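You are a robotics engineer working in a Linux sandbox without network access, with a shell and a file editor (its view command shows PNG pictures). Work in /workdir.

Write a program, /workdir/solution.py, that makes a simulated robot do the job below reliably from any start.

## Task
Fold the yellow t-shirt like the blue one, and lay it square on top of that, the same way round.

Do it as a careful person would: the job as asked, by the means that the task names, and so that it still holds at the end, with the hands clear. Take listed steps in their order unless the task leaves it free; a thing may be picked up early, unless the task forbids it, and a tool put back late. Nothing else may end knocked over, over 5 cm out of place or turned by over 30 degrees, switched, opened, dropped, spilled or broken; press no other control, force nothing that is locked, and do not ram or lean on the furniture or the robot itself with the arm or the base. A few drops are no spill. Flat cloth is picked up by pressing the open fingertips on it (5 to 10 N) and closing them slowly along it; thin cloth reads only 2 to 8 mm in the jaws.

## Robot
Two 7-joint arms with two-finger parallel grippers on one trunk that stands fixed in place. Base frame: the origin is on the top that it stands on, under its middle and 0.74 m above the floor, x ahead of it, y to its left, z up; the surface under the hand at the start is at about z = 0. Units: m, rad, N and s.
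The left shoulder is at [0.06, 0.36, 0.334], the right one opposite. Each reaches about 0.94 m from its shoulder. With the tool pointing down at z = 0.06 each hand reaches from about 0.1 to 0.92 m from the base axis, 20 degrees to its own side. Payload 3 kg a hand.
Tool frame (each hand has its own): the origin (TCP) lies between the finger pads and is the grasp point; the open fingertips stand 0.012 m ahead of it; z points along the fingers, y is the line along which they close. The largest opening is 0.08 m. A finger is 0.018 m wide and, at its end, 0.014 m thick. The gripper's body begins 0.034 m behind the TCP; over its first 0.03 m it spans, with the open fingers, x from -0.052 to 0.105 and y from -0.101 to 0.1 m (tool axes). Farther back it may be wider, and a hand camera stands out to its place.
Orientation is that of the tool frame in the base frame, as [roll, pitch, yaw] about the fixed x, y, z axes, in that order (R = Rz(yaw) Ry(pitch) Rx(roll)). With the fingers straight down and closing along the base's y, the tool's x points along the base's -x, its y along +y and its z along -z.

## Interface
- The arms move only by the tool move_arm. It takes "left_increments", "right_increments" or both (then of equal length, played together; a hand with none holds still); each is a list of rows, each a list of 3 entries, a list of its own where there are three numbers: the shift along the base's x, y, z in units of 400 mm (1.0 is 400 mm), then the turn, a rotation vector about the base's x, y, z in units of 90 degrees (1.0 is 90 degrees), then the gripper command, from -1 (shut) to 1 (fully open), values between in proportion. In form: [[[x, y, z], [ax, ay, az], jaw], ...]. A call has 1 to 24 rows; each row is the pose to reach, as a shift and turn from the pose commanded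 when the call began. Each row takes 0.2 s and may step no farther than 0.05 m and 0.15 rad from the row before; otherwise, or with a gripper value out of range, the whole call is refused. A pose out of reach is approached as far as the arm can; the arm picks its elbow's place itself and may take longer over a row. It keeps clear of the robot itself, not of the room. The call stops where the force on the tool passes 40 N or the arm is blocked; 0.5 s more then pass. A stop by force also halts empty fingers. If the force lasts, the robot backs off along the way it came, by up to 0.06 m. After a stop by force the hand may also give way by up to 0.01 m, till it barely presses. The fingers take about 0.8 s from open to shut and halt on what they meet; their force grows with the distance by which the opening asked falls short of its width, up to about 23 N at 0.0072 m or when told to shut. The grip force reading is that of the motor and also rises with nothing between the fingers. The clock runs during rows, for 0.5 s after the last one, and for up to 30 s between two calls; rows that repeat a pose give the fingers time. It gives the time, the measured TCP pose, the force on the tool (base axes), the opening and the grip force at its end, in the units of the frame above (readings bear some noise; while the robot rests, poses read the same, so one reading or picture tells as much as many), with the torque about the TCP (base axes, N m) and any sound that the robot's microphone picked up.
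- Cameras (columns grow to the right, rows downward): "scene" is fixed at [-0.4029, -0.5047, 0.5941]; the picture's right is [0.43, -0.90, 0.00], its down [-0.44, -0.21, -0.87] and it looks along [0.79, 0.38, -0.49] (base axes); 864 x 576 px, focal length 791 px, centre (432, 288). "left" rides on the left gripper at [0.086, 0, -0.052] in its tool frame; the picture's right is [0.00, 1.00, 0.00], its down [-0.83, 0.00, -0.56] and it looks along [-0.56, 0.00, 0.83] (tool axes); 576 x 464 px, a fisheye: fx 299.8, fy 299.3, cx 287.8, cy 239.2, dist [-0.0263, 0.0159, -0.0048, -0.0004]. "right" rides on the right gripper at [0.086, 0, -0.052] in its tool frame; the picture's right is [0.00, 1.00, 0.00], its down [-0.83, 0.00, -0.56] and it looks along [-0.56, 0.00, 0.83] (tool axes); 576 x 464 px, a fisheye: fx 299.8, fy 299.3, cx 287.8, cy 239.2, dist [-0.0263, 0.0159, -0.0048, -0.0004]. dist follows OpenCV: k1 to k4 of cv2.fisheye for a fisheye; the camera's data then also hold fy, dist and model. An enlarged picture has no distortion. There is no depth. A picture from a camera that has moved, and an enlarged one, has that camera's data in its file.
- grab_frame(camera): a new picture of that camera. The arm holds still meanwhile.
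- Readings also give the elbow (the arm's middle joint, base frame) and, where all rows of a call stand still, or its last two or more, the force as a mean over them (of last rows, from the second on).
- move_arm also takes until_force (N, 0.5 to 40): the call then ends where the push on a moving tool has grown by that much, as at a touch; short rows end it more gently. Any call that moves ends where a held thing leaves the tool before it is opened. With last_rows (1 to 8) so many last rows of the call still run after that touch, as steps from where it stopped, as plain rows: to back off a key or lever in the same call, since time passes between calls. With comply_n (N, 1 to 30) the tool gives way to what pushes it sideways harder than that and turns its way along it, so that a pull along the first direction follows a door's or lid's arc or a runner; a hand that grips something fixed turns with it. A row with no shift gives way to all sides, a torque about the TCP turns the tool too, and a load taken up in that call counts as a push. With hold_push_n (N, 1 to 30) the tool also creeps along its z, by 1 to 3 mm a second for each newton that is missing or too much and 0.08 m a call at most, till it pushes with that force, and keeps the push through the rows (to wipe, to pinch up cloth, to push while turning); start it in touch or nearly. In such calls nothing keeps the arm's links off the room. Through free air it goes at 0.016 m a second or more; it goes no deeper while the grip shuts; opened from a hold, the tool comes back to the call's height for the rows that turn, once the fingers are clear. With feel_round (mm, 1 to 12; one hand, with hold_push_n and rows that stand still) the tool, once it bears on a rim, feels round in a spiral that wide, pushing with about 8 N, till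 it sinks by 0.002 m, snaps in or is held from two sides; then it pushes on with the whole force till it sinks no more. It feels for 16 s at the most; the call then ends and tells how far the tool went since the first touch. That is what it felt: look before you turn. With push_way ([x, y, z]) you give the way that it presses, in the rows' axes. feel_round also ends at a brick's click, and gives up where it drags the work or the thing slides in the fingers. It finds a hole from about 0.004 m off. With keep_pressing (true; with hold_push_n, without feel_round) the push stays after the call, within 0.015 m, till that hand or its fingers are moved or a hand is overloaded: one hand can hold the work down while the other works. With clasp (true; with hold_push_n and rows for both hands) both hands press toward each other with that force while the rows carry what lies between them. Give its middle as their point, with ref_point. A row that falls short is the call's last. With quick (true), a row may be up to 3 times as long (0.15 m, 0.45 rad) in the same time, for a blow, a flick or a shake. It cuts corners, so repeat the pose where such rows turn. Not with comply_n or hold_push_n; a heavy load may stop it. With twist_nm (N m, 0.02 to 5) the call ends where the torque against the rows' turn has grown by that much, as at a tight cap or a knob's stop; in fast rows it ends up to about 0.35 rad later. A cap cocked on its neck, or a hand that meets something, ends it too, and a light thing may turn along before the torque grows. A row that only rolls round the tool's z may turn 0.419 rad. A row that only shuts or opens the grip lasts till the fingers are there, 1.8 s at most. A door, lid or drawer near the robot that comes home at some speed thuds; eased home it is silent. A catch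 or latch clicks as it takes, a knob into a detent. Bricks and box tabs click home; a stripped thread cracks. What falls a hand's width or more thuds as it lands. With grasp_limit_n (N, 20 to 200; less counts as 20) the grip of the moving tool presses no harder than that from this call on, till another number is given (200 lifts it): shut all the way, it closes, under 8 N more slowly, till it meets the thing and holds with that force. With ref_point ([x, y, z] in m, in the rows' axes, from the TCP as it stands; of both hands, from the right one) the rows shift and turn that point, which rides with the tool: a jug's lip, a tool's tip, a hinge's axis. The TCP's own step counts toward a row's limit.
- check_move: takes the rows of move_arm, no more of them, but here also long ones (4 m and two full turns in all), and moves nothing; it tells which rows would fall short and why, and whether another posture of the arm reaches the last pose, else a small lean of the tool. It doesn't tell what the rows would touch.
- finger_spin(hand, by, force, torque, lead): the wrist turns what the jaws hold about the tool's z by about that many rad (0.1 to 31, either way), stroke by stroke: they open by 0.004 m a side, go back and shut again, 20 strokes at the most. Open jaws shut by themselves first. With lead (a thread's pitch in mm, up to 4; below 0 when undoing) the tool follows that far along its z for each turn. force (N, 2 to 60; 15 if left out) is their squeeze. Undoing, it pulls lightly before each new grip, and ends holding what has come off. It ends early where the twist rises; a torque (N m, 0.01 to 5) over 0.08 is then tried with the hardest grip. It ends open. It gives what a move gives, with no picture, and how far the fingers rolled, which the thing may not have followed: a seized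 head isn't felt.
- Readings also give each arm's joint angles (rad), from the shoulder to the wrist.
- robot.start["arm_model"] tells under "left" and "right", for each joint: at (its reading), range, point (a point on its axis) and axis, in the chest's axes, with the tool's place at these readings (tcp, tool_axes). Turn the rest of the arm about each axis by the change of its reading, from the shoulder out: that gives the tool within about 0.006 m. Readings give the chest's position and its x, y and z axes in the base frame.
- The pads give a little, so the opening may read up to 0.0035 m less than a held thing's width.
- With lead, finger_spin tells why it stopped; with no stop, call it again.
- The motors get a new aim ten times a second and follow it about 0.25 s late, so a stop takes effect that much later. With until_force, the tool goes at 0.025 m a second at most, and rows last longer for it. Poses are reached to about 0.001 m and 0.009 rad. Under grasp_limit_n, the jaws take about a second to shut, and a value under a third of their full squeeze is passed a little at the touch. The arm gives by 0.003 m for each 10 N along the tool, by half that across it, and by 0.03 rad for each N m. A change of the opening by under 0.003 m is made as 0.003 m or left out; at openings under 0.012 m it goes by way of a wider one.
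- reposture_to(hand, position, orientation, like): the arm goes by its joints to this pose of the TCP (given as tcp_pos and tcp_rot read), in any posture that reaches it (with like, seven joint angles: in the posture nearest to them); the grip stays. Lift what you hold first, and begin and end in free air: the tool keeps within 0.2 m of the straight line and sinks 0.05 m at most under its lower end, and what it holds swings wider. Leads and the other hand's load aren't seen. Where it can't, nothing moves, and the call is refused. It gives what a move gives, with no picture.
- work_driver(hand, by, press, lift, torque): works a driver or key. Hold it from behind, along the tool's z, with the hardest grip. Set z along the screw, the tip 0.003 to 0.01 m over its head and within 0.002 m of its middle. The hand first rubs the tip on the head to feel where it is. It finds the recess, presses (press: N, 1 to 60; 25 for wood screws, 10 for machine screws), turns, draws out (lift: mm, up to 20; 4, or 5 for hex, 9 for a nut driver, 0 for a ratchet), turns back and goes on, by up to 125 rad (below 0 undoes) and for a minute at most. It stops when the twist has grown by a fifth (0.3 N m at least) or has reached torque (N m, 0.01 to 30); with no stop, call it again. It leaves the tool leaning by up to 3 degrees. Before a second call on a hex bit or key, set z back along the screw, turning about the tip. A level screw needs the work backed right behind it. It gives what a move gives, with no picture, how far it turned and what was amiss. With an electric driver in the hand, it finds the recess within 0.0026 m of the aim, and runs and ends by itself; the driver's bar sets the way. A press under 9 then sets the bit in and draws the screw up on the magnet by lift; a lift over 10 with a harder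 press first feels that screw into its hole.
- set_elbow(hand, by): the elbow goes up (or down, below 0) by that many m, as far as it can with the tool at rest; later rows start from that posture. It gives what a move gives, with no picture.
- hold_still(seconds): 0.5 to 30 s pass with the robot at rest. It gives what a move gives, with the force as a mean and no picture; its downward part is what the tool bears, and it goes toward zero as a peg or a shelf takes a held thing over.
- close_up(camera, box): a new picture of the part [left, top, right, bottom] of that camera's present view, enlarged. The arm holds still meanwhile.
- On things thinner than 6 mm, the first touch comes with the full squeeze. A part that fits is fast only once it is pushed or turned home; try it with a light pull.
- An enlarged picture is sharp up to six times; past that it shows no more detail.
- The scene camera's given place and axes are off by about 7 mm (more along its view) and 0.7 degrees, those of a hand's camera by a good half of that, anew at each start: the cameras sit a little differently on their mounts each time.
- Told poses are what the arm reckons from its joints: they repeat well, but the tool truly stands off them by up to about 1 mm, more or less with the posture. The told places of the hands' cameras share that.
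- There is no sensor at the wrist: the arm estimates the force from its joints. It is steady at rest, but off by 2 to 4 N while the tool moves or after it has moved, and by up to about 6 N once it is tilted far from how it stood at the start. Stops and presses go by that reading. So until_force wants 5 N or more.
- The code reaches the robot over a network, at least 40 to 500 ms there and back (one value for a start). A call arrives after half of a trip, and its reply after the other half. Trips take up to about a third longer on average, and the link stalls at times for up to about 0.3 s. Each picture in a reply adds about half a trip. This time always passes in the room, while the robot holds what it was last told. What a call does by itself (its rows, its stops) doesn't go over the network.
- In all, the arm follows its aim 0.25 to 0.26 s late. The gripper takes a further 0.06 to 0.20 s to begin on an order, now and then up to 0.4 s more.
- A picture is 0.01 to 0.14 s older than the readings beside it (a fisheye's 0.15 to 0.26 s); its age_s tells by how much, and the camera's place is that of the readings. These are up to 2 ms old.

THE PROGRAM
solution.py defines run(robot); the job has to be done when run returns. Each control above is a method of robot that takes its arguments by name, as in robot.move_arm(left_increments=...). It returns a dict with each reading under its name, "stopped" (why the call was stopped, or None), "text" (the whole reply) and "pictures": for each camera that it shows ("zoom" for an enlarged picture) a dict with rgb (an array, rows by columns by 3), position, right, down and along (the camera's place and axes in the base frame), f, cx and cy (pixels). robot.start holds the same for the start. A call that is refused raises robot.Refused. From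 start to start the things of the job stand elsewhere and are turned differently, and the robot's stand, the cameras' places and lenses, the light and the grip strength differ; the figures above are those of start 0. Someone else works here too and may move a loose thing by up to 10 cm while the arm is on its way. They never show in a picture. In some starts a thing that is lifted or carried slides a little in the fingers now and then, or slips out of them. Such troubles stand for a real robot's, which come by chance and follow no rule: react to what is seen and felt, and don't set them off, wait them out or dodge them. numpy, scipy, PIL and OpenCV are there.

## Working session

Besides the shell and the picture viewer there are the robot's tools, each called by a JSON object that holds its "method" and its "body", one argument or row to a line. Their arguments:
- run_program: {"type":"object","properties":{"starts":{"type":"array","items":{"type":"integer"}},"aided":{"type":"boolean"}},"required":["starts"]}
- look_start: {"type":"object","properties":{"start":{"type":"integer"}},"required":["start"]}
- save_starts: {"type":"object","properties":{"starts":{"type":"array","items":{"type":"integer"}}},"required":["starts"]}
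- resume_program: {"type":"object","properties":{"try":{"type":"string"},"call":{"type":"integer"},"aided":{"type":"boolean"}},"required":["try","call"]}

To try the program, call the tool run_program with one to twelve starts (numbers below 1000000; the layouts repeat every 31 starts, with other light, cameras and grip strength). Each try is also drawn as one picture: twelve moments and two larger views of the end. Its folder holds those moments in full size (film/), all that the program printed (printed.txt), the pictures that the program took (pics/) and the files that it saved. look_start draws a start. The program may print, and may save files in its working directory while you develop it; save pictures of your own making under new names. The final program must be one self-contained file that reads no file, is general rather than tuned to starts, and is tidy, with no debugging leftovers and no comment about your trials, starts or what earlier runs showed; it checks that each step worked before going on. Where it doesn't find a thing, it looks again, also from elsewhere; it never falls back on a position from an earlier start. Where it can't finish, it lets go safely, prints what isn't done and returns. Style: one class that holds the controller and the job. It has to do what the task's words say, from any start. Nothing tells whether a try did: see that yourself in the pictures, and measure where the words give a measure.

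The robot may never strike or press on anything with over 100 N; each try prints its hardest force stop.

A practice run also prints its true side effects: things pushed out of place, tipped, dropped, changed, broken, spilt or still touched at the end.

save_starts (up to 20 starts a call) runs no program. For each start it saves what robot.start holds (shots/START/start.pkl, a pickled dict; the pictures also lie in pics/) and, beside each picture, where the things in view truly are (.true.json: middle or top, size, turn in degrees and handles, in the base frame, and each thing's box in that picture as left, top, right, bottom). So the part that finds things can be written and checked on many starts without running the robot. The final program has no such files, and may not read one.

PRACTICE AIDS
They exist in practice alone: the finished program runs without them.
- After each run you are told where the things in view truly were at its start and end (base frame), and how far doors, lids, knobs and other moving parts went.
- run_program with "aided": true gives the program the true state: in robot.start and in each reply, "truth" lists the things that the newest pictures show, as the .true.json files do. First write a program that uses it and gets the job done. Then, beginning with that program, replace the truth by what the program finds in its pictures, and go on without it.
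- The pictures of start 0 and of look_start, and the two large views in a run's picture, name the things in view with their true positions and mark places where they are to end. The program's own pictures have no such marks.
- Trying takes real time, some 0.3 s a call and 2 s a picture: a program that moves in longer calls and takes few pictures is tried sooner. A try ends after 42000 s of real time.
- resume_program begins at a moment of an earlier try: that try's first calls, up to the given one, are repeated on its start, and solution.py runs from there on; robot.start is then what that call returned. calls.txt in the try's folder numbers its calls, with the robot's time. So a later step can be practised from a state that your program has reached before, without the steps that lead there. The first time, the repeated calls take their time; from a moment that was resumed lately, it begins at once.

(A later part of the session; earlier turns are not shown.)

```bash
cd /workdir && sed -n 1,330p src/40_job.py
```

```text
    # ---------------------------------------------------------------- looking

    def survey(self):
        """Find the pile and the shirt, from other places too if need be, and map the table."""
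        for over in (None, (0.4, 0.1), (0.3, 0.55), (0.3, -0.55)):
            self.park(over)
            pictures = {h: self.photo(h) for h in HANDS}
            shirt = self.yellow(np.where(MAP[..., 1:] > 0, *(self.top_view(pictures[h], 0.01) for h in HANDS)))
            piles = [(abs(pile.middle[1] - self.pose[h][1]), pile) for h in HANDS if (pile := self.find_pile(pictures[h]))]
            if piles:
                self.pile = min(piles, key=lambda found: found[0])[1]
            if shirt.any() and (piles or self.pile and self.beyond(self.pile, MAP[shirt]).min() < 0):
                self.shirt_at = MAP[shirt].mean(0)
                self.map_table(pictures)
                self.trace("survey", table=self.table, walls=self.walls, pile=np.hstack(self.pile), shirt=self.shirt_at)
                return
        raise Trouble("the yellow shirt or the blue one is not to be seen")

    def close_look(self, place):
        """A sharp picture from above a place."""
        hand = self.park(place)
        self.trace("look", hand=hand)
        return self.robot.close_up(camera=hand, box=[108, 20, 468, 380])["pictures"]["zoom"]

    def look(self, height=0.004):
        """A sharp picture of the shirt, and its patch on the map."""
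        for _ in range(3):
            picture, expected = self.close_look(self.shirt_at), self.shirt_at
            view = self.top_view(picture, height)
            mask = self.yellow(view)
            self.trace("view", view=view)
            if not mask.any():
                self.survey()
                continue
            self.shirt_at = MAP[mask].mean(0)
            if np.linalg.norm(self.shirt_at - expected) < 0.1:
                return picture, mask
        raise Trouble("the shirt is not to be seen whole")

    def within(self, mask, point, inset):
        """The point of a patch nearest to one given that lies inset from its rim and clear of the table's edge."""
        points = MAP[(ndimage.distance_transform_edt(mask) * CELL >= inset) & (MAP[..., 0] < self.table[0] - 0.025)]
        if not len(points):
            raise Trouble("no part of the shirt lies where it can be pinched")
        return points[np.argmin(np.linalg.norm(points - point, axis=1))]

    def corner_near(self, mask, point, way):
        """The shirt's corner that points that way near a point."""
        near = mask & (np.linalg.norm(MAP - point, axis=2) < 0.045) & (MAP[..., 0] < self.table[0])
        return self.tip_of(near, way)[0] if near.any() else point

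    # ------------------------------------------------------------ spreading out

    def hang_length(self, hand):
        """How far the shirt hangs below a hand, as the other hand's camera sees it."""
        picture, top = self.photo(OTHER[hand]), self.pose[hand][:3]
        across = np.r_[left_of(unit(top[:2] - picture["position"][:2])), 0]
        drop, aside = np.meshgrid(np.arange(0, top[2] + 0.03, CELL), np.arange(-0.2, 0.2, CELL), indexing="ij")
        mask = self.yellow(self.sample(picture, top + aside[..., None] * across - drop[..., None] * [0, 0, 1]))
        if not mask.any():
            raise Trouble("the shirt does not hang from the hand")
        return min(drop[mask].max(), 0.52)

    def take_lowest(self, hand):
        """Let the shirt hang from a hand, sweep its lowest end onto the table and pinch that with the other hand."""
        other, side, spot = OTHER[hand], SIDE[hand], self.free_spot()
        held, idle = self.pose[hand], self.pose[other]
        watch = self.at(other, spot + [0.02, -side * 0.3], 0.34, side * np.pi / 2, tilt=-0.3, opening=0.08)
        aside = self.at(other, (max(idle[0], 0.36), -side * max(-side * idle[1], -side * watch[1])), max(idle[2], 0.32))
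        yaw = np.clip(held[3] * -side, 0.0, 2.0) * -side
        self.go({hand: [self.at(hand, 0.7 * held[:2] + 0.3 * spot, max(0.3, held[2])), self.at(hand, spot, 0.55, yaw)],
                 other: [aside, watch]}, [LOOSE, HOLDING])
        length = self.hang_length(hand)
        self.trace("state", length=length)
        trailing = ((0.0, -0.07, length + 0.03), (0.02, 0.22, length - 0.075), (0.03, 0.31, length - 0.21))
        following = ((-0.34, 0.33, -0.1), (-0.1, 0.27, 0.2), (-0.02, 0.24, 0.25))
        self.go({hand: [self.at(hand, spot + [x, side * y], max(z, 0.1)) for x, y, z in trailing],
                 other: [self.at(other, spot + [0.02, side * y], z, tilt=tilt) for y, z, tilt in following]},
                [LOOSE, LOOSE, HOLDING], 0.035)
        view = self.top_view(self.photo(other), 0.004)
        mask = self.yellow(view) & (np.linalg.norm(MAP - spot, axis=2) < 0.23)
        if not mask.any():
            raise Trouble("the shirt's end did not reach the table")
        tip, out = self.tip_of(mask, [0, -side])
        self.trace("tip", view=view, points=[tip])
        self.take(({other: Grip(tip - 0.018 * out, left_of(out), 0.04, anchored=False)}, {}))
        return length

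    def hand_over_hand(self, hand, from_corner):
        """Work on to a cuff and the opposite hem corner, and lay the shirt down from those."""
        for turn in range(6):
            if self.take_lowest(hand) > 0.42 and (turn or from_corner):
                middle = 1.5 * self.free_spot()[1]
                self.go({h: [self.at(h, self.pose[h], 0.15 + self.pose[h][2] / 2),
                             self.at(h, (0.42, middle + SIDE[h] * 0.2), 0.37)] for h in HANDS}, [LOOSE, HOLDING])
                span = self.stretch(0.53)
                if span > 0.46 - 0.012 * turn:
                    cloth = [(0, left, 0) for left in np.linspace(-span, span, 5) / 2]
                    cloth += [(outward, side * left, -0.03) for outward, left in ((0.23, 0.1), (0.17, 0.18)) for side in (1, -1)]
                    spot = self.find_spot(span, 0.29, cloth, (0.26, 0))
                    self.lay(spot, span - 0.01, 0.26)
                    self.shirt_at = spot.middle + 0.1 * along(spot.heading)
                    return
            self.release([hand], 0.07)
            hand = OTHER[hand]
        raise Trouble("the shirt does not come to hang by its corners")

    def pick_up(self, mask, choices, side=0):
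        """Pinch an end of the shirt by the handiest of some choices of hand and the end's heading; gives the hand.

        The hand on that side, if one is named, is preferred."""
        free = mask & (self.beyond(self.pile, MAP) > 0.04)

        def grip_at(angle):
            if free.sum() < 400:
                return Grip(self.within(mask, self.pile.middle, 0.02), along(angle), 0.05, PILE_TOP + 0.01, False)
            tip, out = self.tip_of(free, along(angle))
            return Grip(self.within(mask, tip - 0.018 * out, 0.005), left_of(out), 0.05, 0.002, False)

        def cost(option):
            hand, grip = option
            return (self.reach(hand, grip.place, 0.42) + max(0, 0.06 - self.room_at(grip.place)[0])
                    + max(0, grip.place[0] - self.table[0] + 0.04) + 0.01 * self.chance.random() - 0.025 * side * SIDE[hand])

        options = sorted(((hand, grip_at(angle)) for hand, angle in choices), key=cost)
        hand, = self.take(*(({hand: grip}, {}) for hand, grip in options[:6]))
        return hand

    def shake_out(self):
        """Pick the shirt up by any end and get it by two opposite corners; the first hand mostly ends at a cuff."""
        self.survey()
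        _, mask = self.look(0.012)
        hand = self.pick_up(mask, product(HANDS, np.arange(0, 6.2, 0.5)), self.neck_side())
        self.hand_over_hand(hand, from_corner=False)

    def side_spot(self, neck):
        """The spot for the shirt laid down from one side, with its neck to the left (1) or right (-1)."""
        cloth = [(outward, neck * left, -0.03) for outward in (0, 0.08, 0.16, 0.235)
                 for left in (-0.197, -0.09, 0.02, 0.12, 0.22)]
        return self.find_spot(0.37, 0.33, cloth + [(0.325, neck * 0.118, 0.025)], (0.06, -neck * 0.19))

    def neck_side(self):
        """Whether the flat shirt's neck had better lie to the left (1) or to the right (-1), or either will do (0)."""
        gain = self.side_spot(-1).cost - self.side_spot(1).cost
        return int(np.sign(gain)) * (abs(gain) > 0.02)

    def turn_over(self, shoulder, hem, slope=0.0):
        """Lift the shirt by a shoulder and the hem on that side, and trail it down with that side nearest.

        With a slope the shoulder rises first, so that what lies across the lifted side slides off."""
        neck = np.sign(shoulder.place[1] - hem.place[1])
        grips = dict(zip(HANDS, (shoulder, hem)[::int(neck)]))
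        spot = self.side_spot(neck)
        apart = grips["left"].place - grips["right"].place
        turn = wrap(spot.heading + np.pi / 2 - heading(apart))
        way = self.laying(spot, min(np.linalg.norm(apart), 0.34), 0.34, turn)
        risen = {h: 0.6 * grips[h].place + 0.4 * np.array(way[h][0][:2]) for h in HANDS}
        for h, place in risen.items():
            inward = (risen[OTHER[h]] - place) / 2
            height = 0.2 + np.sin(slope) * (0.05 + neck * SIDE[h] * np.linalg.norm(inward))
            way[h].insert(0, (*(place + (1 - np.cos(slope)) * inward), height, 0.4 * turn))
        self.follow({h: poses[:2] for h, poses in self.take((grips, way)).items()})
        self.lay(spot, self.stretch(0.395), 0.34)
        self.shirt_at = spot.middle + 0.13 * along(spot.heading)

    def seam_grip(self, lie, mask, point):
        """A pinch along the shirt's top edge, at a depth and side."""
        return Grip(self.within(mask, lie.collar + point @ lie.frame, 0.012), lie.frame[1], 0.04, anchored=False,
                    least=BOTH_LAYERS)

    def open_out(self):
        """From the slanting lie, lift the far shoulder and its hem corner; from any other, try a corner not yet held.

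        A shirt whose hem corner is bunched, or would end out of one hand's reach, is taken up by its far sleeve."""
        for _ in range(6):
            self.survey()
            _, mask = self.look()
            lie = self.fit_slanting(mask)
            neck = -int(np.sign(lie.frame[0, 1]))
            wanted = self.neck_side() or neck
            neck_hand, hem_hand = HANDS[::wanted]
            self.trace("slanting", shape=lie.shape, error=lie.error, neck=neck, wanted=wanted, lines=[lie.corners])
            if lie.error > 0.01 or lie.shape[3] > -0.1:
                self.hand_over_hand(self.pick_up(mask, [(hem_hand, -wanted * angle) for angle in (0.4, 0.7)]), lie.error < 0.018)
            elif neck != wanted or lie.shape[0] < 0.39:
                self.take(({neck_hand: self.seam_grip(lie, mask, SLEEVE_GRIP)}, {}))
                self.hand_over_hand(neck_hand, True)
            else:
                tip, out = self.tip_of(mask, unit(lie.corners[0] - lie.corners[-1]))
                hem = Grip(tip - 0.018 * out, left_of(out), 0.045, anchored=False)
                shoulder = self.seam_grip(lie, mask, SHOULDER_GRIP)
                self.trace("overhang", over=(lie.corners[-2] - shoulder.place) @ lie.frame[1])
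                self.turn_over(shoulder, hem, float((lie.corners[-2] - shoulder.place) @ lie.frame[1] > 0.04))
                self.face_up = 0.0
                return
        raise Mess("the shirt does not lie spread between its corners")

    def lay_flat(self):
        """Turn the shirt over till it lies flat on its face with the near side folded in; gives how it lies.

        Each turn changes the face, so what the neckline shows is added up over all looks."""
        far_lengths = [LENGTH]
        for _ in range(7):
            picture, mask = self.look()
            lie = self.fit_flat(mask)
            front = self.neckline(picture, lie.collar, lie.frame, 0.004, (0.8, 1.3), 8)[0]
            near_top, near_hem, far_pit, far_hem, near_length, far_length, _, _ = lie.shape
            self.trace("lie", shape=lie.shape, error=lie.error, front=front, lines=[lie.corners])
            self.face_up += front - 0.42
            far_lengths.append(far_length)
            if lie.error > 0.016 or near_top + far_pit < 0.17 or max(far_lengths[-2:]) < 0.398:
                break
            clean = lie.error < 0.006 and min(near_length, far_length) > 0.408
            if clean and self.face_up < 0 and 0.07 < near_top < 0.094 and 0.205 < near_hem + far_hem < 0.25:
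                return lie, mask
            shoulder, out = self.seam_grip(lie, mask, CREASE_GRIP), unit(lie.corners[1] - lie.corners[0])
            corner = self.corner_near(mask, lie.corners[1], out + lie.frame[0])
            hem = self.within(mask, corner - 0.07 * out - (0.017 + 0.022 * self.failures) * lie.frame[0], 0.011)
            self.trace("grips", points=[shoulder.place, hem])
            self.turn_over(shoulder, Grip(hem, out, 0.04, anchored=False, least=BOTH_LAYERS))
            self.face_up, self.failures = -self.face_up, 0
        raise Mess("the shirt does not come to lie flat")

    # ------------------------------------------------------------------ folding

    def fold_side(self):
        """With the shirt flat on its face, fold the far hem corner and sleeve in to the blue shirt's width."""
        lie, mask = self.lay_flat()
        down = unit(lie.corners[0] - lie.corners[-1])
        out = left_of(down) * np.sign(lie.frame[1] @ left_of(down))
        top = lie.collar + [0.03, WIDTH / 2] @ lie.frame
        crease = unit(lie.corners[0] + WIDTH * out - top)
        out = unit(out - (out @ crease) * crease)
        corner = self.corner_near(mask, lie.corners[1], out + down)
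        pair = [Grip(self.within(mask, lie.corners[4], 0.016), out, 0.032),
                Grip(self.within(mask, corner - 0.009 * out - 0.012 * down, 0.006), out, 0.032)]
        grips, way = dict(zip(HANDS, sorted(pair, key=lambda grip: -grip.place[1]))), {}
        for h, grip in grips.items():
            held = grip.place - grip.gap / 2 * out
            radius = (held - top) @ out
            height, tug = (0.03, 0.005 * out - 0.004 * down) if grip is pair[0] else (0.022, 0.006 * out)
            way[h] = self.and_off([(*(held - radius * (1 - c) * out - tug * (c < 0)), height + s * max(radius, 0.02), 0)
                                   for c, s in ((0.55, 0.55), (0.0, 0.9), (-0.65, 0.55), (-1.0, 0.0))])
        self.trace("fold", points=[g.place for g in pair], lines=[[top, top + 0.4 * crease]])
        self.put(self.take((grips, way)))
        self.collar = heading(-down)

    def tuck_in(self):
        """Fold in what still sticks out at the strip's sides; gives the strip and its patch."""
        for _ in range(4):
            _, mask = self.look(0.006)
            strip = self.fit_box(mask, self.collar)
            rim, across = self.outline(mask), along(strip.heading + np.pi / 2)
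            aside = (rim - strip.middle) @ across
            tip, over = rim[np.argmax(np.abs(aside))], np.abs(aside).max() - strip.width / 2
            self.trace("strip", box=np.hstack(strip), over=over, lines=[self.rim_of(strip)])
            past = np.max((strip.middle - rim) @ along(strip.heading)) - strip.length / 2
            self.trace("past", past=past)
            if not (0.402 < strip.length < 0.45 and 0.15 < strip.width < 0.184 and past < 0.018):
                break
            if over < 0.015:
                return strip, mask
            out = across * np.sign((tip - strip.middle) @ across)
            grip = Grip(self.within(mask, tip - 0.007 * out, 0.006), out, 0.026)
            held = grip.place - 0.013 * out
            travel = (held - strip.middle) @ out - strip.width / 2 + np.clip(1.7 * over, 0.04, 0.09)
            way = self.and_off([(*(held - share * travel * out), 0.033 + rise * travel, 0)
                                for share, rise in ((0.15, 0.2), (0.45, 0.35), (0.8, 0.2), (1.0, 0.0))])
            self.put(self.take(*self.either_hand(grip, way)))
        raise Mess("the shirt's sides are not folded in neatly")

    def end_grips(self, mask, out, bite, least):
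        """Two pinches, the left one first, through all layers of the end that lies along out; and how deep they reach."""
        ends = self.end_of(MAP[mask], out)
        inner = (ends @ out).min() - bite
        gaps = np.minimum(ends @ out - inner + 0.008, 0.08)
        return [Grip(end + (inner + gap / 2 - end @ out) * out, out, gap, 0.14 * bite, True, 0.11, least)
                for end, gap in zip(ends, gaps)], inner

    def fold_in_half(self):
        """Carry the strip's hem over to its collar, having drawn it in till both hands reach that far."""
        strip, mask = self.tuck_in()
        out = -along(strip.heading)
        pair, inner = self.end_grips(mask, out, 0.025 + 0.007 * self.failures, 0.0023)
        rest = self.end_of(MAP[mask], -out)
        landing = rest.mean(0) + max(0.011, 0.433 - strip.length) * out - [0.006, 0]
        radius, aside = (inner - landing @ out) / 2, (landing - (pair[0].place + pair[1].place) / 2) @ left_of(out)
        pulls = np.maximum(abs(landing[1]) - np.array([0.175, 0.21, 0.245, 0.275]), 0.0) / abs(out[1])
        crease = landing + (radius + 0.01) * out + np.outer([-0.09, 0, 0.09], left_of(out))
        rooms = {pull: min(self.room_at(crease + pull * out).min(), 0.025) for pull in pulls}
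        options = []
        for order, pull in product((1, -1), [pull for pull, room in rooms.items() if room > max(rooms.values()) - 0.01]):
            stations = [(0.3 * pull - 0.015, 0.075, 0), (pull + min(pull, 0.028) - 0.045, 0.13, 0)]
            stations += [(pull - (1 - c) * radius, 0.03 + s * radius, (1 - c) / 2)
                         for c, s in ((-0.1, 0.86), (-0.55, 0.58), (-0.9, 0.2), (-1.0, 0.0))]
            grips = dict(zip(HANDS[::order], pair))
            options.append((grips, {h: self.and_off([(*(grip.place + (ahead - grip.gap / 2) * out + share * aside * left_of(out)),
                                                      height, 0) for ahead, height, share in stations])
                                    for h, grip in grips.items()}))
        self.trace("half", landing=landing, radius=radius, points=[*(g.place for g in pair), *rest])
        route = self.take(*options[:5], easy=3.0)
        rest += np.mean([route[h][-2, :2] for h in HANDS], 0) - landing
        shift = np.zeros(2)
        for first in (0, 1, 1):
            for poses in route.values():
                poses[1, :2] -= (shift @ out) * out
            self.follow({h: poses[first:3] for h, poses in route.items()}, 0.03)
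            if not all(self.holds(h) for h in HANDS):
                raise Mess("the shirt slipped from the fingers")
            shift = self.end_shift(rest, -out)
            if shift @ out > -0.018:
                break
        route = {h: poses[3:] + np.outer([0.6, 1, 1, 1], np.r_[shift, np.zeros(5)]) for h, poses in route.items()}
        self.put(self.clear([(route, [HOLDING] * 4)]))
        self.shirt_at, self.collar = rest.mean(0) + shift + 0.1 * out, heading(-out)

    def end_shift(self, expected, way):
        """How far the strip's end on the table lies from where it is expected, as the hands' cameras see it."""
        shifts = []
        for h in HANDS:
            view = self.top_view(self.photo(h), 0.01)
            window = Box(expected.mean(0), heading(way), 0.26, 0.3)
            points = MAP[self.yellow(view) & (self.beyond(window, MAP) < 0)]
            if len(points) > 1500:
                ends = self.end_of(points, way)
                self.trace("hem", view=view, shift=np.mean(ends - expected, 0), spans=np.linalg.norm([ends[0] - ends[1], expected[0] - expected[1]], axis=1), points=[*expected, *ends])
                if abs(np.diff(ends - expected, axis=0)[0] @ left_of(way)) < 0.02:
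                    shifts.append(np.mean(ends - expected, 0))
        if not shifts:
```

```bash
cd /workdir && sed -n 330,502p src/40_job.py
```

```text
        if not shifts:
            return np.zeros(2)
        return np.clip(np.mean(shifts, 0), -0.06, 0.06)

    # ----------------------------------------------------------------- stacking

    def inspect(self, level):
        """The folded shirt's picture, patch and rectangle, having seen that it is neat and of the right size."""
        picture, mask = self.look(level + 0.01)
        box = self.fit_box(mask, self.collar)
        self.collar = box.heading
        over, fill = self.beyond(box, self.outline(mask)).max(), mask.sum() * CELL ** 2 / (box.length * box.width)
        self.trace("packet", box=np.hstack(box), over=over, fill=fill, lines=[self.rim_of(box), self.rim_of(self.pile)])
        if not (0.19 < box.length < 0.245 and 0.155 < box.width < 0.197 and over < 0.015 and fill > 0.96):
            raise Mess("the shirt is not folded neatly")
        return picture, mask, box

    def staging(self, half, hang, bite):
        """Spots where both hands lay the folded shirt's fold, each with the hand that lets go last and where the fold's
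        middle is to come: right on the pile or, as that may be out of one hand's reach, beside it, to be drawn home.

        A shirt drawn by a corner swings in behind it, as a trailer does, and is pulled a little longer."""
        length, swing, miss = (g.ravel() for g in np.meshgrid(np.arange(0.16, 0.41, 0.02), np.linspace(-1.4, 1.4, 29),
                                                              np.linspace(-0.06, 0.06, 5)))
        unswung = 2 * np.arctan(np.tan(swing / 2) * np.exp(-length / TRAILER))
        final, found = self.pile.heading + miss, []
        angle = final + swing - unswung
        ahead = (bite - hang) / 2 - 0.01
        sides = {h: SIDE[h] * half * np.sign(np.cos(self.pile.heading)) for h in HANDS}
        for lead in HANDS:
            ends = self.placed(self.pile.middle, final, (ahead + 0.002, 0.22 * sides[lead]))
            goals = self.placed(ends, final, (0, sides[lead]))
            corners = goals + length[:, None] * along(final - np.arctan2(sides[lead], hang / 2) - unswung).T
            middles = self.placed(corners, angle, (0, -sides[lead]))
            cost = 0.1 * length + 0.02 * swing ** 2 + 0.4 * np.abs(miss) + self.reach(lead, goals, 0.24)
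            cost += (middles[:, 0] < ends[:, 0] - 0.01) | (self.beyond(self.pile, middles) < -0.01)
            for h in HANDS:
                low, high = (self.placed(middles, angle, (ahead, sides[h])) for ahead in (0, 1.2 * hang))
                cost += self.reach(h, low, 0.3) + self.reach(h, high, 0.0)
                cost += 2 * np.maximum(0, high[:, 0] - min(self.walls[1] - 0.05, self.table[0]))
            for best in np.argsort(cost)[[0, 40]]:
                found.append((Spot(middles[best], angle[best], cost[best]), lead, Spot(ends[best], final[best], 0.0)))
        home = Spot(self.pile.middle + ahead * along(self.pile.heading), self.pile.heading, 0.0)
        direct = [(home, lead, home) for lead in sorted(HANDS, key=lambda h: -SIDE[h] * home.middle[1])]
        return direct[:2 * (abs(home.middle[1]) < 0.545)] + sorted(found, key=lambda option: option[0].cost)[:2]

    def carrying(self, grips, start, spot, lead, end, hang):
        """The hands' ways that lift the folded shirt by its fold, trail it down at a spot and draw it on to the pile.

        The fold's middle goes from start by that spot to the spot end, and the hands turn with it while the shirt hangs."""
        out, ahead = grips[lead].out, along(spot.heading)
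        turn, rest = wrap(spot.heading - heading(out)), wrap(end.heading - spot.heading)
        level = PILE_TOP * (self.beyond(self.pile, spot.middle + 0.85 * hang * ahead) < 0)
        stations = [(*(spot.middle + outward * hang * ahead), PILE_TOP + 0.034 + up * (hang + level - PILE_TOP), turn, roll)
                    for outward, up, roll in ((1.2, 1.15, 0), (1.17, 0.96, 0), (0.79, 0.82, 0), (0.38, 0.5, -0.16),
                                              (0.11, 0.14, -0.4), (0, 0, -0.4))]
        x, y, z = stations[0][:3]
        middle = np.array([(*start, 0.1, 0, 0), (*start, z, 0, 0),
                           (max(0.36, (start[0] + x) / 2), (start[1] + y) / 2, z + 0.01, 0.6 * turn, 0), *stations,
                           (*end.middle, stations[-1][2], turn + rest, -0.4)])
        ways = {}
        for h, grip in grips.items():
            way = middle.copy()
            way[:, :2] += (grip.place - start) @ left_of(out) * along(heading(out) + np.pi / 2 + way[:, 3]).T
            laid, home = way[-2:]
            if h == lead:
                halfway = laid + (home - laid) * [0.5, 0.5, 0, 0.7, 0]
                halfway[2] += 0.22 * np.linalg.norm(home[:2] - laid[:2])
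                after = [laid, laid, halfway, home, home + [*(-0.05 * along(self.pile.heading)), 0.03, 0, 0]]
            else:
                away = laid + [0, 0.08 * SIDE[h], 0.16, 0, 0.4]
                away[:2] += unit(away[:2] - self.shoulder(h)) * max(0, 0.36 - np.linalg.norm(away[:2] - self.shoulder(h)))
                after = [laid + [*(-0.05 * ahead), 0.03, 0, 0]] + [away] * 4
            ways[h] = np.vstack([way[:-1], after])
        return ways

    def stack(self):
        """Lift the folded shirt by its fold, with both hands, and lay it on the pile with its collar up."""
        self.survey()
        if self.beyond(self.pile, self.shirt_at) < 0:
            return
        self.pile = self.find_pile(self.close_look(self.pile.middle)) or self.pile
        _, mask, box = self.inspect(0.0)
        out, bite = -along(box.heading), 0.03 + 0.009 * self.failures
        pair, inner = self.end_grips(mask, out, bite, WITH_FLAP)
        start = box.middle + (inner - box.middle @ out) * out + [0.005, 0]
        hang = inner - np.percentile(MAP[mask] @ out, 0.1)
        grips = dict(zip(HANDS, pair[::int(np.sign(np.cos(self.pile.heading)))]))
        options = self.staging((pair[0].place - pair[1].place) @ left_of(out) / 2, hang, bite)
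        self.trace("carry", hang=hang, gaps=np.array([g.gap for g in pair]), points=[g.place for g in pair],
                   options=[(np.round(np.r_[s.middle - e.middle, s.heading - e.heading, e.heading - self.pile.heading, s.cost], 2).tolist(), h) for s, h, e in options])
        route = self.take(*((grips, self.carrying(grips, start, *option, hang)) for option in options), easy=7.0, patience=8)
        lead = min(HANDS, key=lambda h: route[h][-2, 2])
        self.trace("folding", lead=lead, drawn=route[lead][-2, :2] - route[lead][8, :2], pile=np.hstack(self.pile), end=np.array([route[h][8, 3:6] for h in HANDS]).ravel())
        ahead = along(self.pile.heading)
        for poses in route.values():
            poses[7:, :2] += 0.02 * (0.39 - tool_axes(poses[8, 3:6])[:2, 2] @ ahead) * ahead
        self.follow({h: poses[:4] for h, poses in route.items()}, 0.028)
        self.trace("film")
        if not all(self.holds(h) for h in HANDS):
            raise Mess("the folded shirt slipped from the fingers")
        self.shirt_at, self.collar = self.pile.middle, self.pile.heading
        self.follow({h: poses[4:9] for h, poses in route.items()}, 0.02)
        self.put({OTHER[lead]: route[OTHER[lead]][8:10]})
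        self.follow({h: poses[10:11] for h, poses in route.items()})
        self.trace("film")
        self.put({h: poses[11:] for h, poses in route.items()}, 0.02)

    def off_edges(self, mask):
        """How far the shirt would have to shift to lie on the pile's middle, and the most by which their edges differ."""
        box = self.bounds(mask, self.pile.heading)
        shift = self.pile.middle - box.middle
        return shift, np.max(np.abs(shift @ axes_of(box.heading)) + np.abs(np.subtract(box[2:], self.pile[2:])) / 2)

    def square_up(self):
        """Draw the shirt on by its fold, if that has stopped short of the pile's end."""
        for _ in range(2):
            _, mask = self.look(PILE_TOP + 0.005)
            shift, miss = self.off_edges(mask)
            middle, turn = self.pile.middle - shift, wrap(self.pile.heading - self.fit_box(mask, self.collar).heading)
            self.trace("square", miss=miss, shift=shift @ axes_of(self.pile.heading), turn=turn, lines=[self.rim_of(self.bounds(mask, self.pile.heading)), self.rim_of(self.pile)])
            out = -along(self.pile.heading - turn)
            if miss < 0.02 or not 0.008 < shift @ out < 0.06:
                return
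            grip = Grip(self.end_of(MAP[mask], out).mean(0) - 0.01 * out, out, 0.044, PILE_TOP + 0.004, True, 0.16, 0.002)
            held = grip.place - 0.022 * out
            home = self.pile.middle + axes_of(turn) @ (held - middle) + 0.005 * out
            way = self.and_off([(*(held + share * (home - held)), PILE_TOP + 0.03, share * turn) for share in (0.1, 0.5, 1.0)])
            self.trace("pull", points=[grip.place, home])
            self.put(self.take(*self.either_hand(grip, way)), 0.015)

    def check(self):
        """See that the shirt lies smooth and square on the blue one, with its collar showing in the middle."""
        picture, mask, box = self.inspect(PILE_TOP - 0.005)
        view, frame = self.top_view(picture, PILE_TOP), -axes_of(box.heading).T
        tips = box.middle + np.percentile((MAP[mask] - box.middle) @ frame[0], 0.1) * frame[0]
        front, offset = self.neckline(picture, tips - 0.016 * frame[0], frame, PILE_TOP + 0.014, (-1.25, 1.25), 20)
        shading = np.hypot(*np.gradient(cv2.GaussianBlur(self.tints(view)[2], (0, 0), 2)))
        rough = shading[ndimage.binary_erosion(mask, iterations=8) & ((MAP - tips) @ frame[0] > 0.075)].mean()
        blue = ndimage.binary_opening(self.blue(view), iterations=1) & (self.beyond(self.pile, MAP) < 0.05)
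        bare = self.beyond(self.bounds(mask, self.pile.heading), MAP[blue]).max(initial=0)
        miss, turn = self.off_edges(mask)[1], wrap(box.heading - self.pile.heading)
        self.trace("check", front=front, offset=offset, bare=bare, rough=rough * 10, miss=miss, turn=turn, size=np.array(self.bounds(mask, box.heading)[2:]))
        if front < 0.31 or abs(offset[1]) > 0.016:
            raise Mess("the collar does not show in the middle")
        if box.length < 0.205 or self.bounds(mask, box.heading).width > 0.21:
            raise Mess("the shirt is not of the blue one's size")
        if rough > 0.015:
            raise Mess("the shirt does not lie smooth")
        if bare > 0.017 or miss > 0.023 or abs(turn) > 0.17:
            raise Mess("the shirt does not lie square on the pile")

    # ------------------------------------------------------------------ the job

    def work(self, rounds=4):
        """Go through the steps; one that fails is tried again, and a shirt out of shape is begun anew."""
        steps = (self.shake_out, self.open_out, self.fold_side, self.fold_in_half, self.stack, self.square_up, self.check)
        done = 0
        while done < len(steps):
            try:
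                steps[done]()
                done, self.failures = done + 1, 0
            except (Trouble, self.robot.Refused) as trouble:
                self.trace("state", "TROUBLE", steps[done].__name__, trouble)
                self.let_go()
                self.failures += 1
                if isinstance(trouble, Mess) or self.failures > 3:
                    rounds -= 1
                    if not rounds:
                        print(f"Not done: the yellow shirt is not folded and laid on the blue one ({trouble}).")
                        return
                    done = self.failures = 0
        print("Done: the yellow shirt lies folded on the blue one.")
```

```bash
cd /workdir && cat src/20_sight.py src/25_shirt.py; cat dev/e13.py; cat dev/build.sh; cat dev/dryall.sh
```

```text
    # ------------------------------------------------------------------ seeing

    def photo(self, hand):
        return self.robot.grab_frame(camera=hand)["pictures"][hand]

    @staticmethod
    def sample(picture, points):
        """The picture's colours at a sheet of points in the base frame; black where it does not show them."""
        x, y, z = ((points - picture["position"]) @ np.array(picture[axis]) for axis in ("right", "down", "along"))
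        radius = np.hypot(x, y) + 1e-9
        angle = np.minimum(np.arctan2(radius, z), 1.5)
        if picture.get("model") == "fisheye":
            bent = angle * np.polyval(np.r_[picture["dist"][::-1], 1], angle ** 2) + 9 * (angle > 1.0)
        else:
            bent = np.tan(angle)
        u = picture["cx"] - 0.5 + picture["f"] * bent * x / radius
        v = picture["cy"] - 0.5 + picture.get("fy", picture["f"]) * bent * y / radius
        return cv2.remap(picture["rgb"], u.astype(np.float32), v.astype(np.float32), cv2.INTER_LINEAR)

    def top_view(self, picture, height):
        """The picture as a map of the level plane at that height."""
        return self.sample(picture, np.dstack([MAP, np.full(MAP.shape[:2], height)]))

    @staticmethod
    def tints(image):
        """Redness, yellowness and brightness, as logarithms so that shade does not change the first two."""
        red, green, blue = np.moveaxis(np.log(cv2.GaussianBlur(image.astype(np.float32), (0, 0), 0.7) + 4), 2, 0)
        return red - green, green - blue, green

    @staticmethod
    def largest(mask):
        """The largest patch of a mask, without its holes."""
        labels, count = ndimage.label(ndimage.binary_opening(mask, iterations=1))
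        if not count:
            return labels > 0
        return ndimage.binary_fill_holes(labels == 1 + np.argmax(np.bincount(labels.ravel())[1:]))

    def yellow(self, image):
        redness, yellowness, _ = self.tints(image)
        core = self.largest((yellowness > 0.72) & (redness < 0.5))
        if core.sum() < 100:
            return core & False
        return self.largest((yellowness > np.median(yellowness[core]) - 0.33) & (redness < 0.55)
                            & ndimage.binary_dilation(core, iterations=10))

    def blue(self, image):
        redness, yellowness, _ = self.tints(image)
        return (redness < -0.15) & (yellowness < -0.02) & (redness + yellowness < -0.35)

    def map_table(self, pictures):
        """Find the table's edges, the walls beyond them and the room left between the things on it."""
        view = np.where(MAP[..., 1:] > 0, *(self.top_view(pictures[h], 0.0) for h in HANDS))
        redness, _, brightness = self.tints(view)
        x, y = MAP[:, 0, 0], MAP[0, :, 1]
        shirt = ndimage.binary_dilation(self.yellow(view), iterations=5)
        for h in HANDS:
            half = SIDE[h] * y > 0
            redness[:, half] -= np.median(redness[np.ix_((x > 0.15) & (x < 0.45), half & (np.abs(y) < 0.45))])
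        wood = (np.abs(ndimage.uniform_filter(redness, 5)) < 0.085) & (brightness > 2.5)
        top = wood | shirt | ndimage.binary_dilation(self.largest(self.blue(view)), iterations=12)

        def edge(places, share, start):
            beyond = places[(places > start) & (share < 0.4)]
            return beyond.min() if beyond.size else places.max()

        far = edge(x, top[:, np.abs(y) < 0.45].mean(1), 0.3)
        across = top[(x > 0.15) & (x < far - 0.02)].mean(0)
        left, right = edge(y, across, 0.4), -edge(-y, across, 0.4)
        self.table = np.array([far, right, left])
        front = 1.0 if far < 0.56 and self.floor_shows(pictures, far) else far
        self.walls = np.array([min(far - 0.725, -0.2), front, right - 0.02, left + 0.02])
        inside = (x < far - 0.01)[:, None] & (y > right + 0.01) & (y < left - 0.01)
        things = ndimage.binary_opening(inside & ~wood & ~shirt, iterations=4)
        self.room = ndimage.distance_transform_edt(~things & (self.beyond(self.pile, MAP) > 0)) * CELL

    def room_at(self, points):
        """How far points on the table are from the nearest thing."""
        cells = np.moveaxis((np.atleast_2d(points) - MAP[0, 0]) / CELL, -1, 0)
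        return ndimage.map_coordinates(self.room, cells, order=0, mode="nearest")

    def floor_shows(self, pictures, far):
        """Whether both cameras see the same floor beyond the table's far edge, so that no wall stands there."""
        eye = np.mean([pictures[h]["position"] for h in HANDS], 0)
        start = eye[0] + (far + 0.015 - eye[0]) * (eye[2] - FLOOR) / eye[2]
        floor = np.stack(np.meshgrid(start + np.arange(0, 0.26, 0.004), np.arange(-0.6, 0.6, 0.004), FLOOR,
                                     indexing="ij"), 3)[:, :, 0]
        grains = []
        for h in HANDS:
            brightness = self.tints(self.sample(pictures[h], floor))[2]
            grains.append(np.clip(brightness - cv2.GaussianBlur(brightness, (0, 0), 4), -0.05, 0.05))
        match = cv2.matchTemplate(grains[0], grains[1][8:-8, 8:-8], cv2.TM_CCOEFF_NORMED).max()
        self.trace("floor", match=match)
        return match > 0.22

    def find_pile(self, picture):
        """The rectangle round the blue shirt, whose collar end is the one with seams; None unless all of it shows."""
        view = self.top_view(picture, PILE_TOP - 0.004)
        whole = self.largest(self.blue(view))
        mask = ndimage.binary_opening(whole, iterations=5)
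        if mask.sum() * CELL ** 2 < 0.03:
            return None
        _, sides, angle = cv2.minAreaRect(MAP[mask].astype(np.float32))
        box = self.fit_box(mask, np.radians(angle + 90 * (sides[1] > sides[0])))
        brightness = self.tints(view)[2]
        lines = np.maximum(cv2.GaussianBlur(brightness, (0, 0), 3) - cv2.GaussianBlur(brightness, (0, 0), 1), 0)
        ahead, aside = np.moveaxis((MAP - box.middle) @ axes_of(box.heading), 2, 0)
        ends = [np.mean(lines[(np.abs(way * ahead - box.length / 2 + 0.05) < 0.025) & (np.abs(aside) < 0.045)] ** 2)
                for way in (1, -1)]
        self.trace("pile", ends=np.sqrt(ends))
        return self.bounds(whole & (self.beyond(box, MAP) < 0.014), wrap(box.heading + np.pi * (ends[1] > ends[0])))

    # ----------------------------------------------------------- reading shapes

    @staticmethod
    def outline(mask):
        """The points round a patch, in order and about 4 mm apart."""
        contour = max(cv2.findContours(mask.astype(np.uint8), cv2.RETR_EXTERNAL, cv2.CHAIN_APPROX_NONE)[0], key=len)
        return MAP[contour[::2, 0, 1], contour[::2, 0, 0]]

    @staticmethod
    def tip_of(mask, way):
        """The point of a patch that lies farthest along a way, and the way in which the patch points there."""
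        points = MAP[mask]
        tip = points[np.argmax(points @ way)]
        return tip, unit(tip - points[np.linalg.norm(points - tip, axis=1) < 0.05].mean(0))

    @staticmethod
    def end_of(points, way):
        """Where two lines just inside a patch's sides, the left one first, leave its end that lies along a way."""
        axes = axes_of(heading(way))
        depth, side = (points @ axes).T
        lines = np.percentile(side[np.abs(depth - np.percentile(depth, 99.5) + 0.055) < 0.015], [99, 1]) + [-0.015, 0.015]
        return np.array([axes @ [depth[np.abs(side - line) < 0.006].max(), line] for line in lines])

    @staticmethod
    def distances(points, corners):
        """From each point to the nearest side of a polygon."""
        sides = np.roll(corners, -1, 0) - corners
        offsets = points[:, None] - corners
        share = np.clip((offsets * sides).sum(2) / ((sides * sides).sum(1) + 1e-12), 0, 1)
        return np.linalg.norm(offsets - share[..., None] * sides, axis=2).min(1)

    @staticmethod
    def far_sleeve(far_pit, swing, sleeve):
        """The outline, as depth and side, from the far armpit round the sleeve and along the collar."""
        shoulder, armpit = SHOULDER_SEAM + [0, far_pit - ARMPIT[1]], np.array([ARMPIT[0], far_pit])
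        cuff = [root + sleeve * axes_of(swing) @ edge for root, edge in zip((armpit, shoulder), SLEEVE_EDGES)]
        return [armpit, *cuff, shoulder, *COLLAR]

    def fit_outline(self, mask, outline, guesses, leeway):
        """The outline(*shape), lying across in front of the robot with its neck either way, that best matches a patch.

        Each guess is a usual shape and how far it lies turned."""
        rim, leeway = self.outline(mask)[::2], np.array(leeway)
        outside = ndimage.distance_transform_edt(~mask) * CELL
        model = outline(*guesses[0][0])
        counts = np.ceil(np.linalg.norm(np.roll(model, -1, 0) - model, axis=1) / 0.03).astype(int)

        def frame(angle, side):
            return axes_of(angle).T * [[1], [side]]

        def placed(values, side):
            corners = values[:2] + outline(*values[3:]) @ frame(values[2], side)
            return corners, self.spread(np.vstack([corners, corners[:1]]), counts)

        def misses(values, side, usual):
            corners, marks = placed(values, side)
            back = ndimage.map_coordinates(outside, ((marks - MAP[0, 0]) / CELL).T, order=1, mode="nearest")
            strain = (values[3:] - usual) / leeway
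            return np.r_[self.distances(rim, corners), back, 0.005 * strain * (1 + strain ** 2)]

        fits = []
        for (usual, slant), side, turn, shift in product(guesses, (1, -1), (-0.25, 0.0, 0.25), (0.0, 0.02)):
            start = np.r_[0, 0, turn - side * (np.pi / 2 + slant), usual]
            start[:2] = rim.mean(0) - placed(start, side)[1].mean(0) + [shift, 0]
            fits.append((least_squares(misses, start, args=(side, usual), loss="soft_l1", f_scale=0.003, max_nfev=15,
                                       x_scale=np.r_[0.02, 0.02, 0.1, leeway]), side))
        fit, side = min(fits, key=lambda f: f[0].cost)
        self.trace("fits", costs=np.array([1e3 * min(f.cost for f, s in fits if s == k) for k in (1, -1)]))
        return Lie(fit.x[:2], frame(fit.x[2], side), fit.x[3:], placed(fit.x, side)[0],
                   np.sqrt(np.sum(fit.fun ** 2) / len(rim)))

    def fit_slanting(self, mask):
        """The shirt lying doubled along the line from its far hem corner to its near cuff or shoulder."""
        def outline(hem_depth, hem_side, end_depth, end_side, swing, sleeve, flap_turn, flap):
            hem, end = np.array([hem_depth, hem_side]), np.array([end_depth, end_side])
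            other_hem = hem + flap * along(2 * heading(end - hem) + np.pi / 2 + flap_turn)
            return np.array([hem, *self.far_sleeve(ARMPIT[1], swing, sleeve),
                             (0.036, max(0.75 * end_side, -SHOULDER_SEAM[1])), end, hem, other_hem, end])

        guesses = [((LENGTH - 0.02, ARMPIT[1] + 0.01, *end, 0.0, 1.06, 0.0, 0.28), slant)
                   for end, slant in (((0.1, -0.23), 0.87), ((0.03, -0.14), 0.65))]
        return self.fit_outline(mask, outline, guesses, (0.035, 0.03, 0.03, 0.035, 0.2, 0.12, 0.15, 0.02))

    def fit_flat(self, mask):
        """The shirt lying flat with its near side folded in."""
        def outline(near_top, near_hem, far_pit, far_hem, near_length, far_length, swing, sleeve):
            shoulder = np.interp(near_top, (COLLAR[0, 1], SHOULDER_SEAM[1]), (COLLAR[0, 0], SHOULDER_SEAM[0]))
            return np.array([(near_length, -near_hem), (far_length, far_hem), *self.far_sleeve(far_pit, swing, sleeve),
                             (shoulder, -near_top)])

        return self.fit_outline(mask, outline, [((0.095, 0.095, ARMPIT[1], ARMPIT[1], LENGTH, LENGTH, 0.0, 0.9), 0.0)],
                                (0.03, 0.05, 0.015, 0.045, 0.03, 0.03, 0.25, 0.5))

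    def neckline(self, picture, collar, frame, height, arc, leeway):
        """How clearly an arc of the deep front neckline shows, and how far off within a leeway in millimetres, at a
        collar whose depth and side run along frame's rows."""
        grid = np.stack(np.meshgrid(np.arange(-0.03, 0.13, 0.001), np.arange(-0.1, 0.1, 0.001), indexing="ij"), 2)
        image = self.sample(picture, np.dstack([collar + grid @ frame, np.full(grid.shape[:2], height)]))
        brightness = np.log(image.astype(np.float32).mean(2) + 4)
        dd, dn, nn = (ndimage.gaussian_filter(brightness, 2.0, order) for order in ((2, 0), (1, 1), (0, 2)))
        shifts = np.array(list(product(range(-leeway, leeway + 1), repeat=2)))[:, None]
        angles = np.linspace(*arc, 40)
        scores = []
        for deep, wide in NECKLINE:
            line = np.column_stack([0.012 + (deep - 0.012) * np.cos(angles), wide * np.sin(angles)])
            d, n = (normal := np.array([wide * np.cos(angles), (deep - 0.012) * np.sin(angles)])) / np.hypot(*normal)
            cells = tuple(np.moveaxis(np.round((line - grid[0, 0]) / 0.001).astype(int) + shifts, 2, 0))
            scores.append(np.clip(d * d * dd[cells] + 2 * d * n * dn[cells] + n * n * nn[cells], -0.008, 0.008).mean(1))
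        score = np.mean(scores, 0) / 0.008
        return score.max(), shifts[np.argmax(score), 0] * 0.001

    def fit_box(self, mask, collar):
        """The rectangle that best matches a folded shirt whose collar end has about that heading."""
        rim = self.outline(mask)
        angle = np.radians(cv2.minAreaRect(rim.astype(np.float32))[2])
        angle = collar + (angle - collar + np.pi / 4) % (np.pi / 2) - np.pi / 4
        spans = np.ptp(np.percentile(MAP[mask] @ axes_of(angle), [2, 98], axis=0), axis=0)
        fit = least_squares(lambda v: self.beyond(Box(v[:2], *v[2:]), rim), np.r_[MAP[mask].mean(0), angle, spans],
                            loss="soft_l1", f_scale=0.003, x_scale=[1, 1, 10, 1, 1])
        return Box(fit.x[:2], *fit.x[2:])

    @staticmethod
    def bounds(mask, angle):
        """The least rectangle with that heading that holds a patch."""
        low, high = np.percentile(MAP[mask] @ axes_of(angle), [0.03, 99.97], axis=0)
        return Box(axes_of(angle) @ (low + high) / 2, angle, *(high - low))

    @staticmethod
    def beyond(box, points):
        """How far points lie outside a rectangle; below zero inside."""
        return (np.abs((points - box.middle) @ axes_of(box.heading)) - [box.length / 2, box.width / 2]).max(-1)

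    @staticmethod
    def rim_of(box):
        """The corners and the sides' middles of a rectangle, in order."""
        shares = np.array([[1, 1], [0, 1], [-1, 1], [-1, 0], [-1, -1], [0, -1], [1, -1], [1, 0]]) / 2
        return box.middle + shares * [box.length, box.width] @ axes_of(box.heading).T


class Enough(Exception):
    pass


class Timed(Dev):
    def take_lowest(self, hand):
        if self.state['time'] > 680:
            raise Enough
        return super().take_lowest(hand)

    def turn_over(self, *a):
        if self.state['time'] > 780:
            raise Enough
        return super().turn_over(*a)

    def shake_out(self):
        if self.state['time'] > 560:
            raise Enough
        super().shake_out()


def run(robot):
    x = Timed(robot)
    try:
        x.work(9)
    except Enough:
        x.trace('enough')
        x.let_go()
#!/bin/sh
# build.sh [experiment.py]: core for offline tests, and solution.py
cd /workdir; cat src/[0-9]*.py > tmp/core.py
[ -n "$1" ] && cat tmp/core.py dev/devbase.py "$1" > solution.py && python -m py_compile solution.py
true
#!/bin/sh
# dryall.sh script STARTS...
cd /workdir; export OMP_NUM_THREADS=1 OPENBLAS_NUM_THREADS=1; s=$1; shift
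echo ${@:-$(seq 0 30)} | tr ' ' '\n' | xargs -P 2 -n 1 python dev/$s.py 2>&1 | sort -n | grep -v '^ \?[0-9]*$'
```

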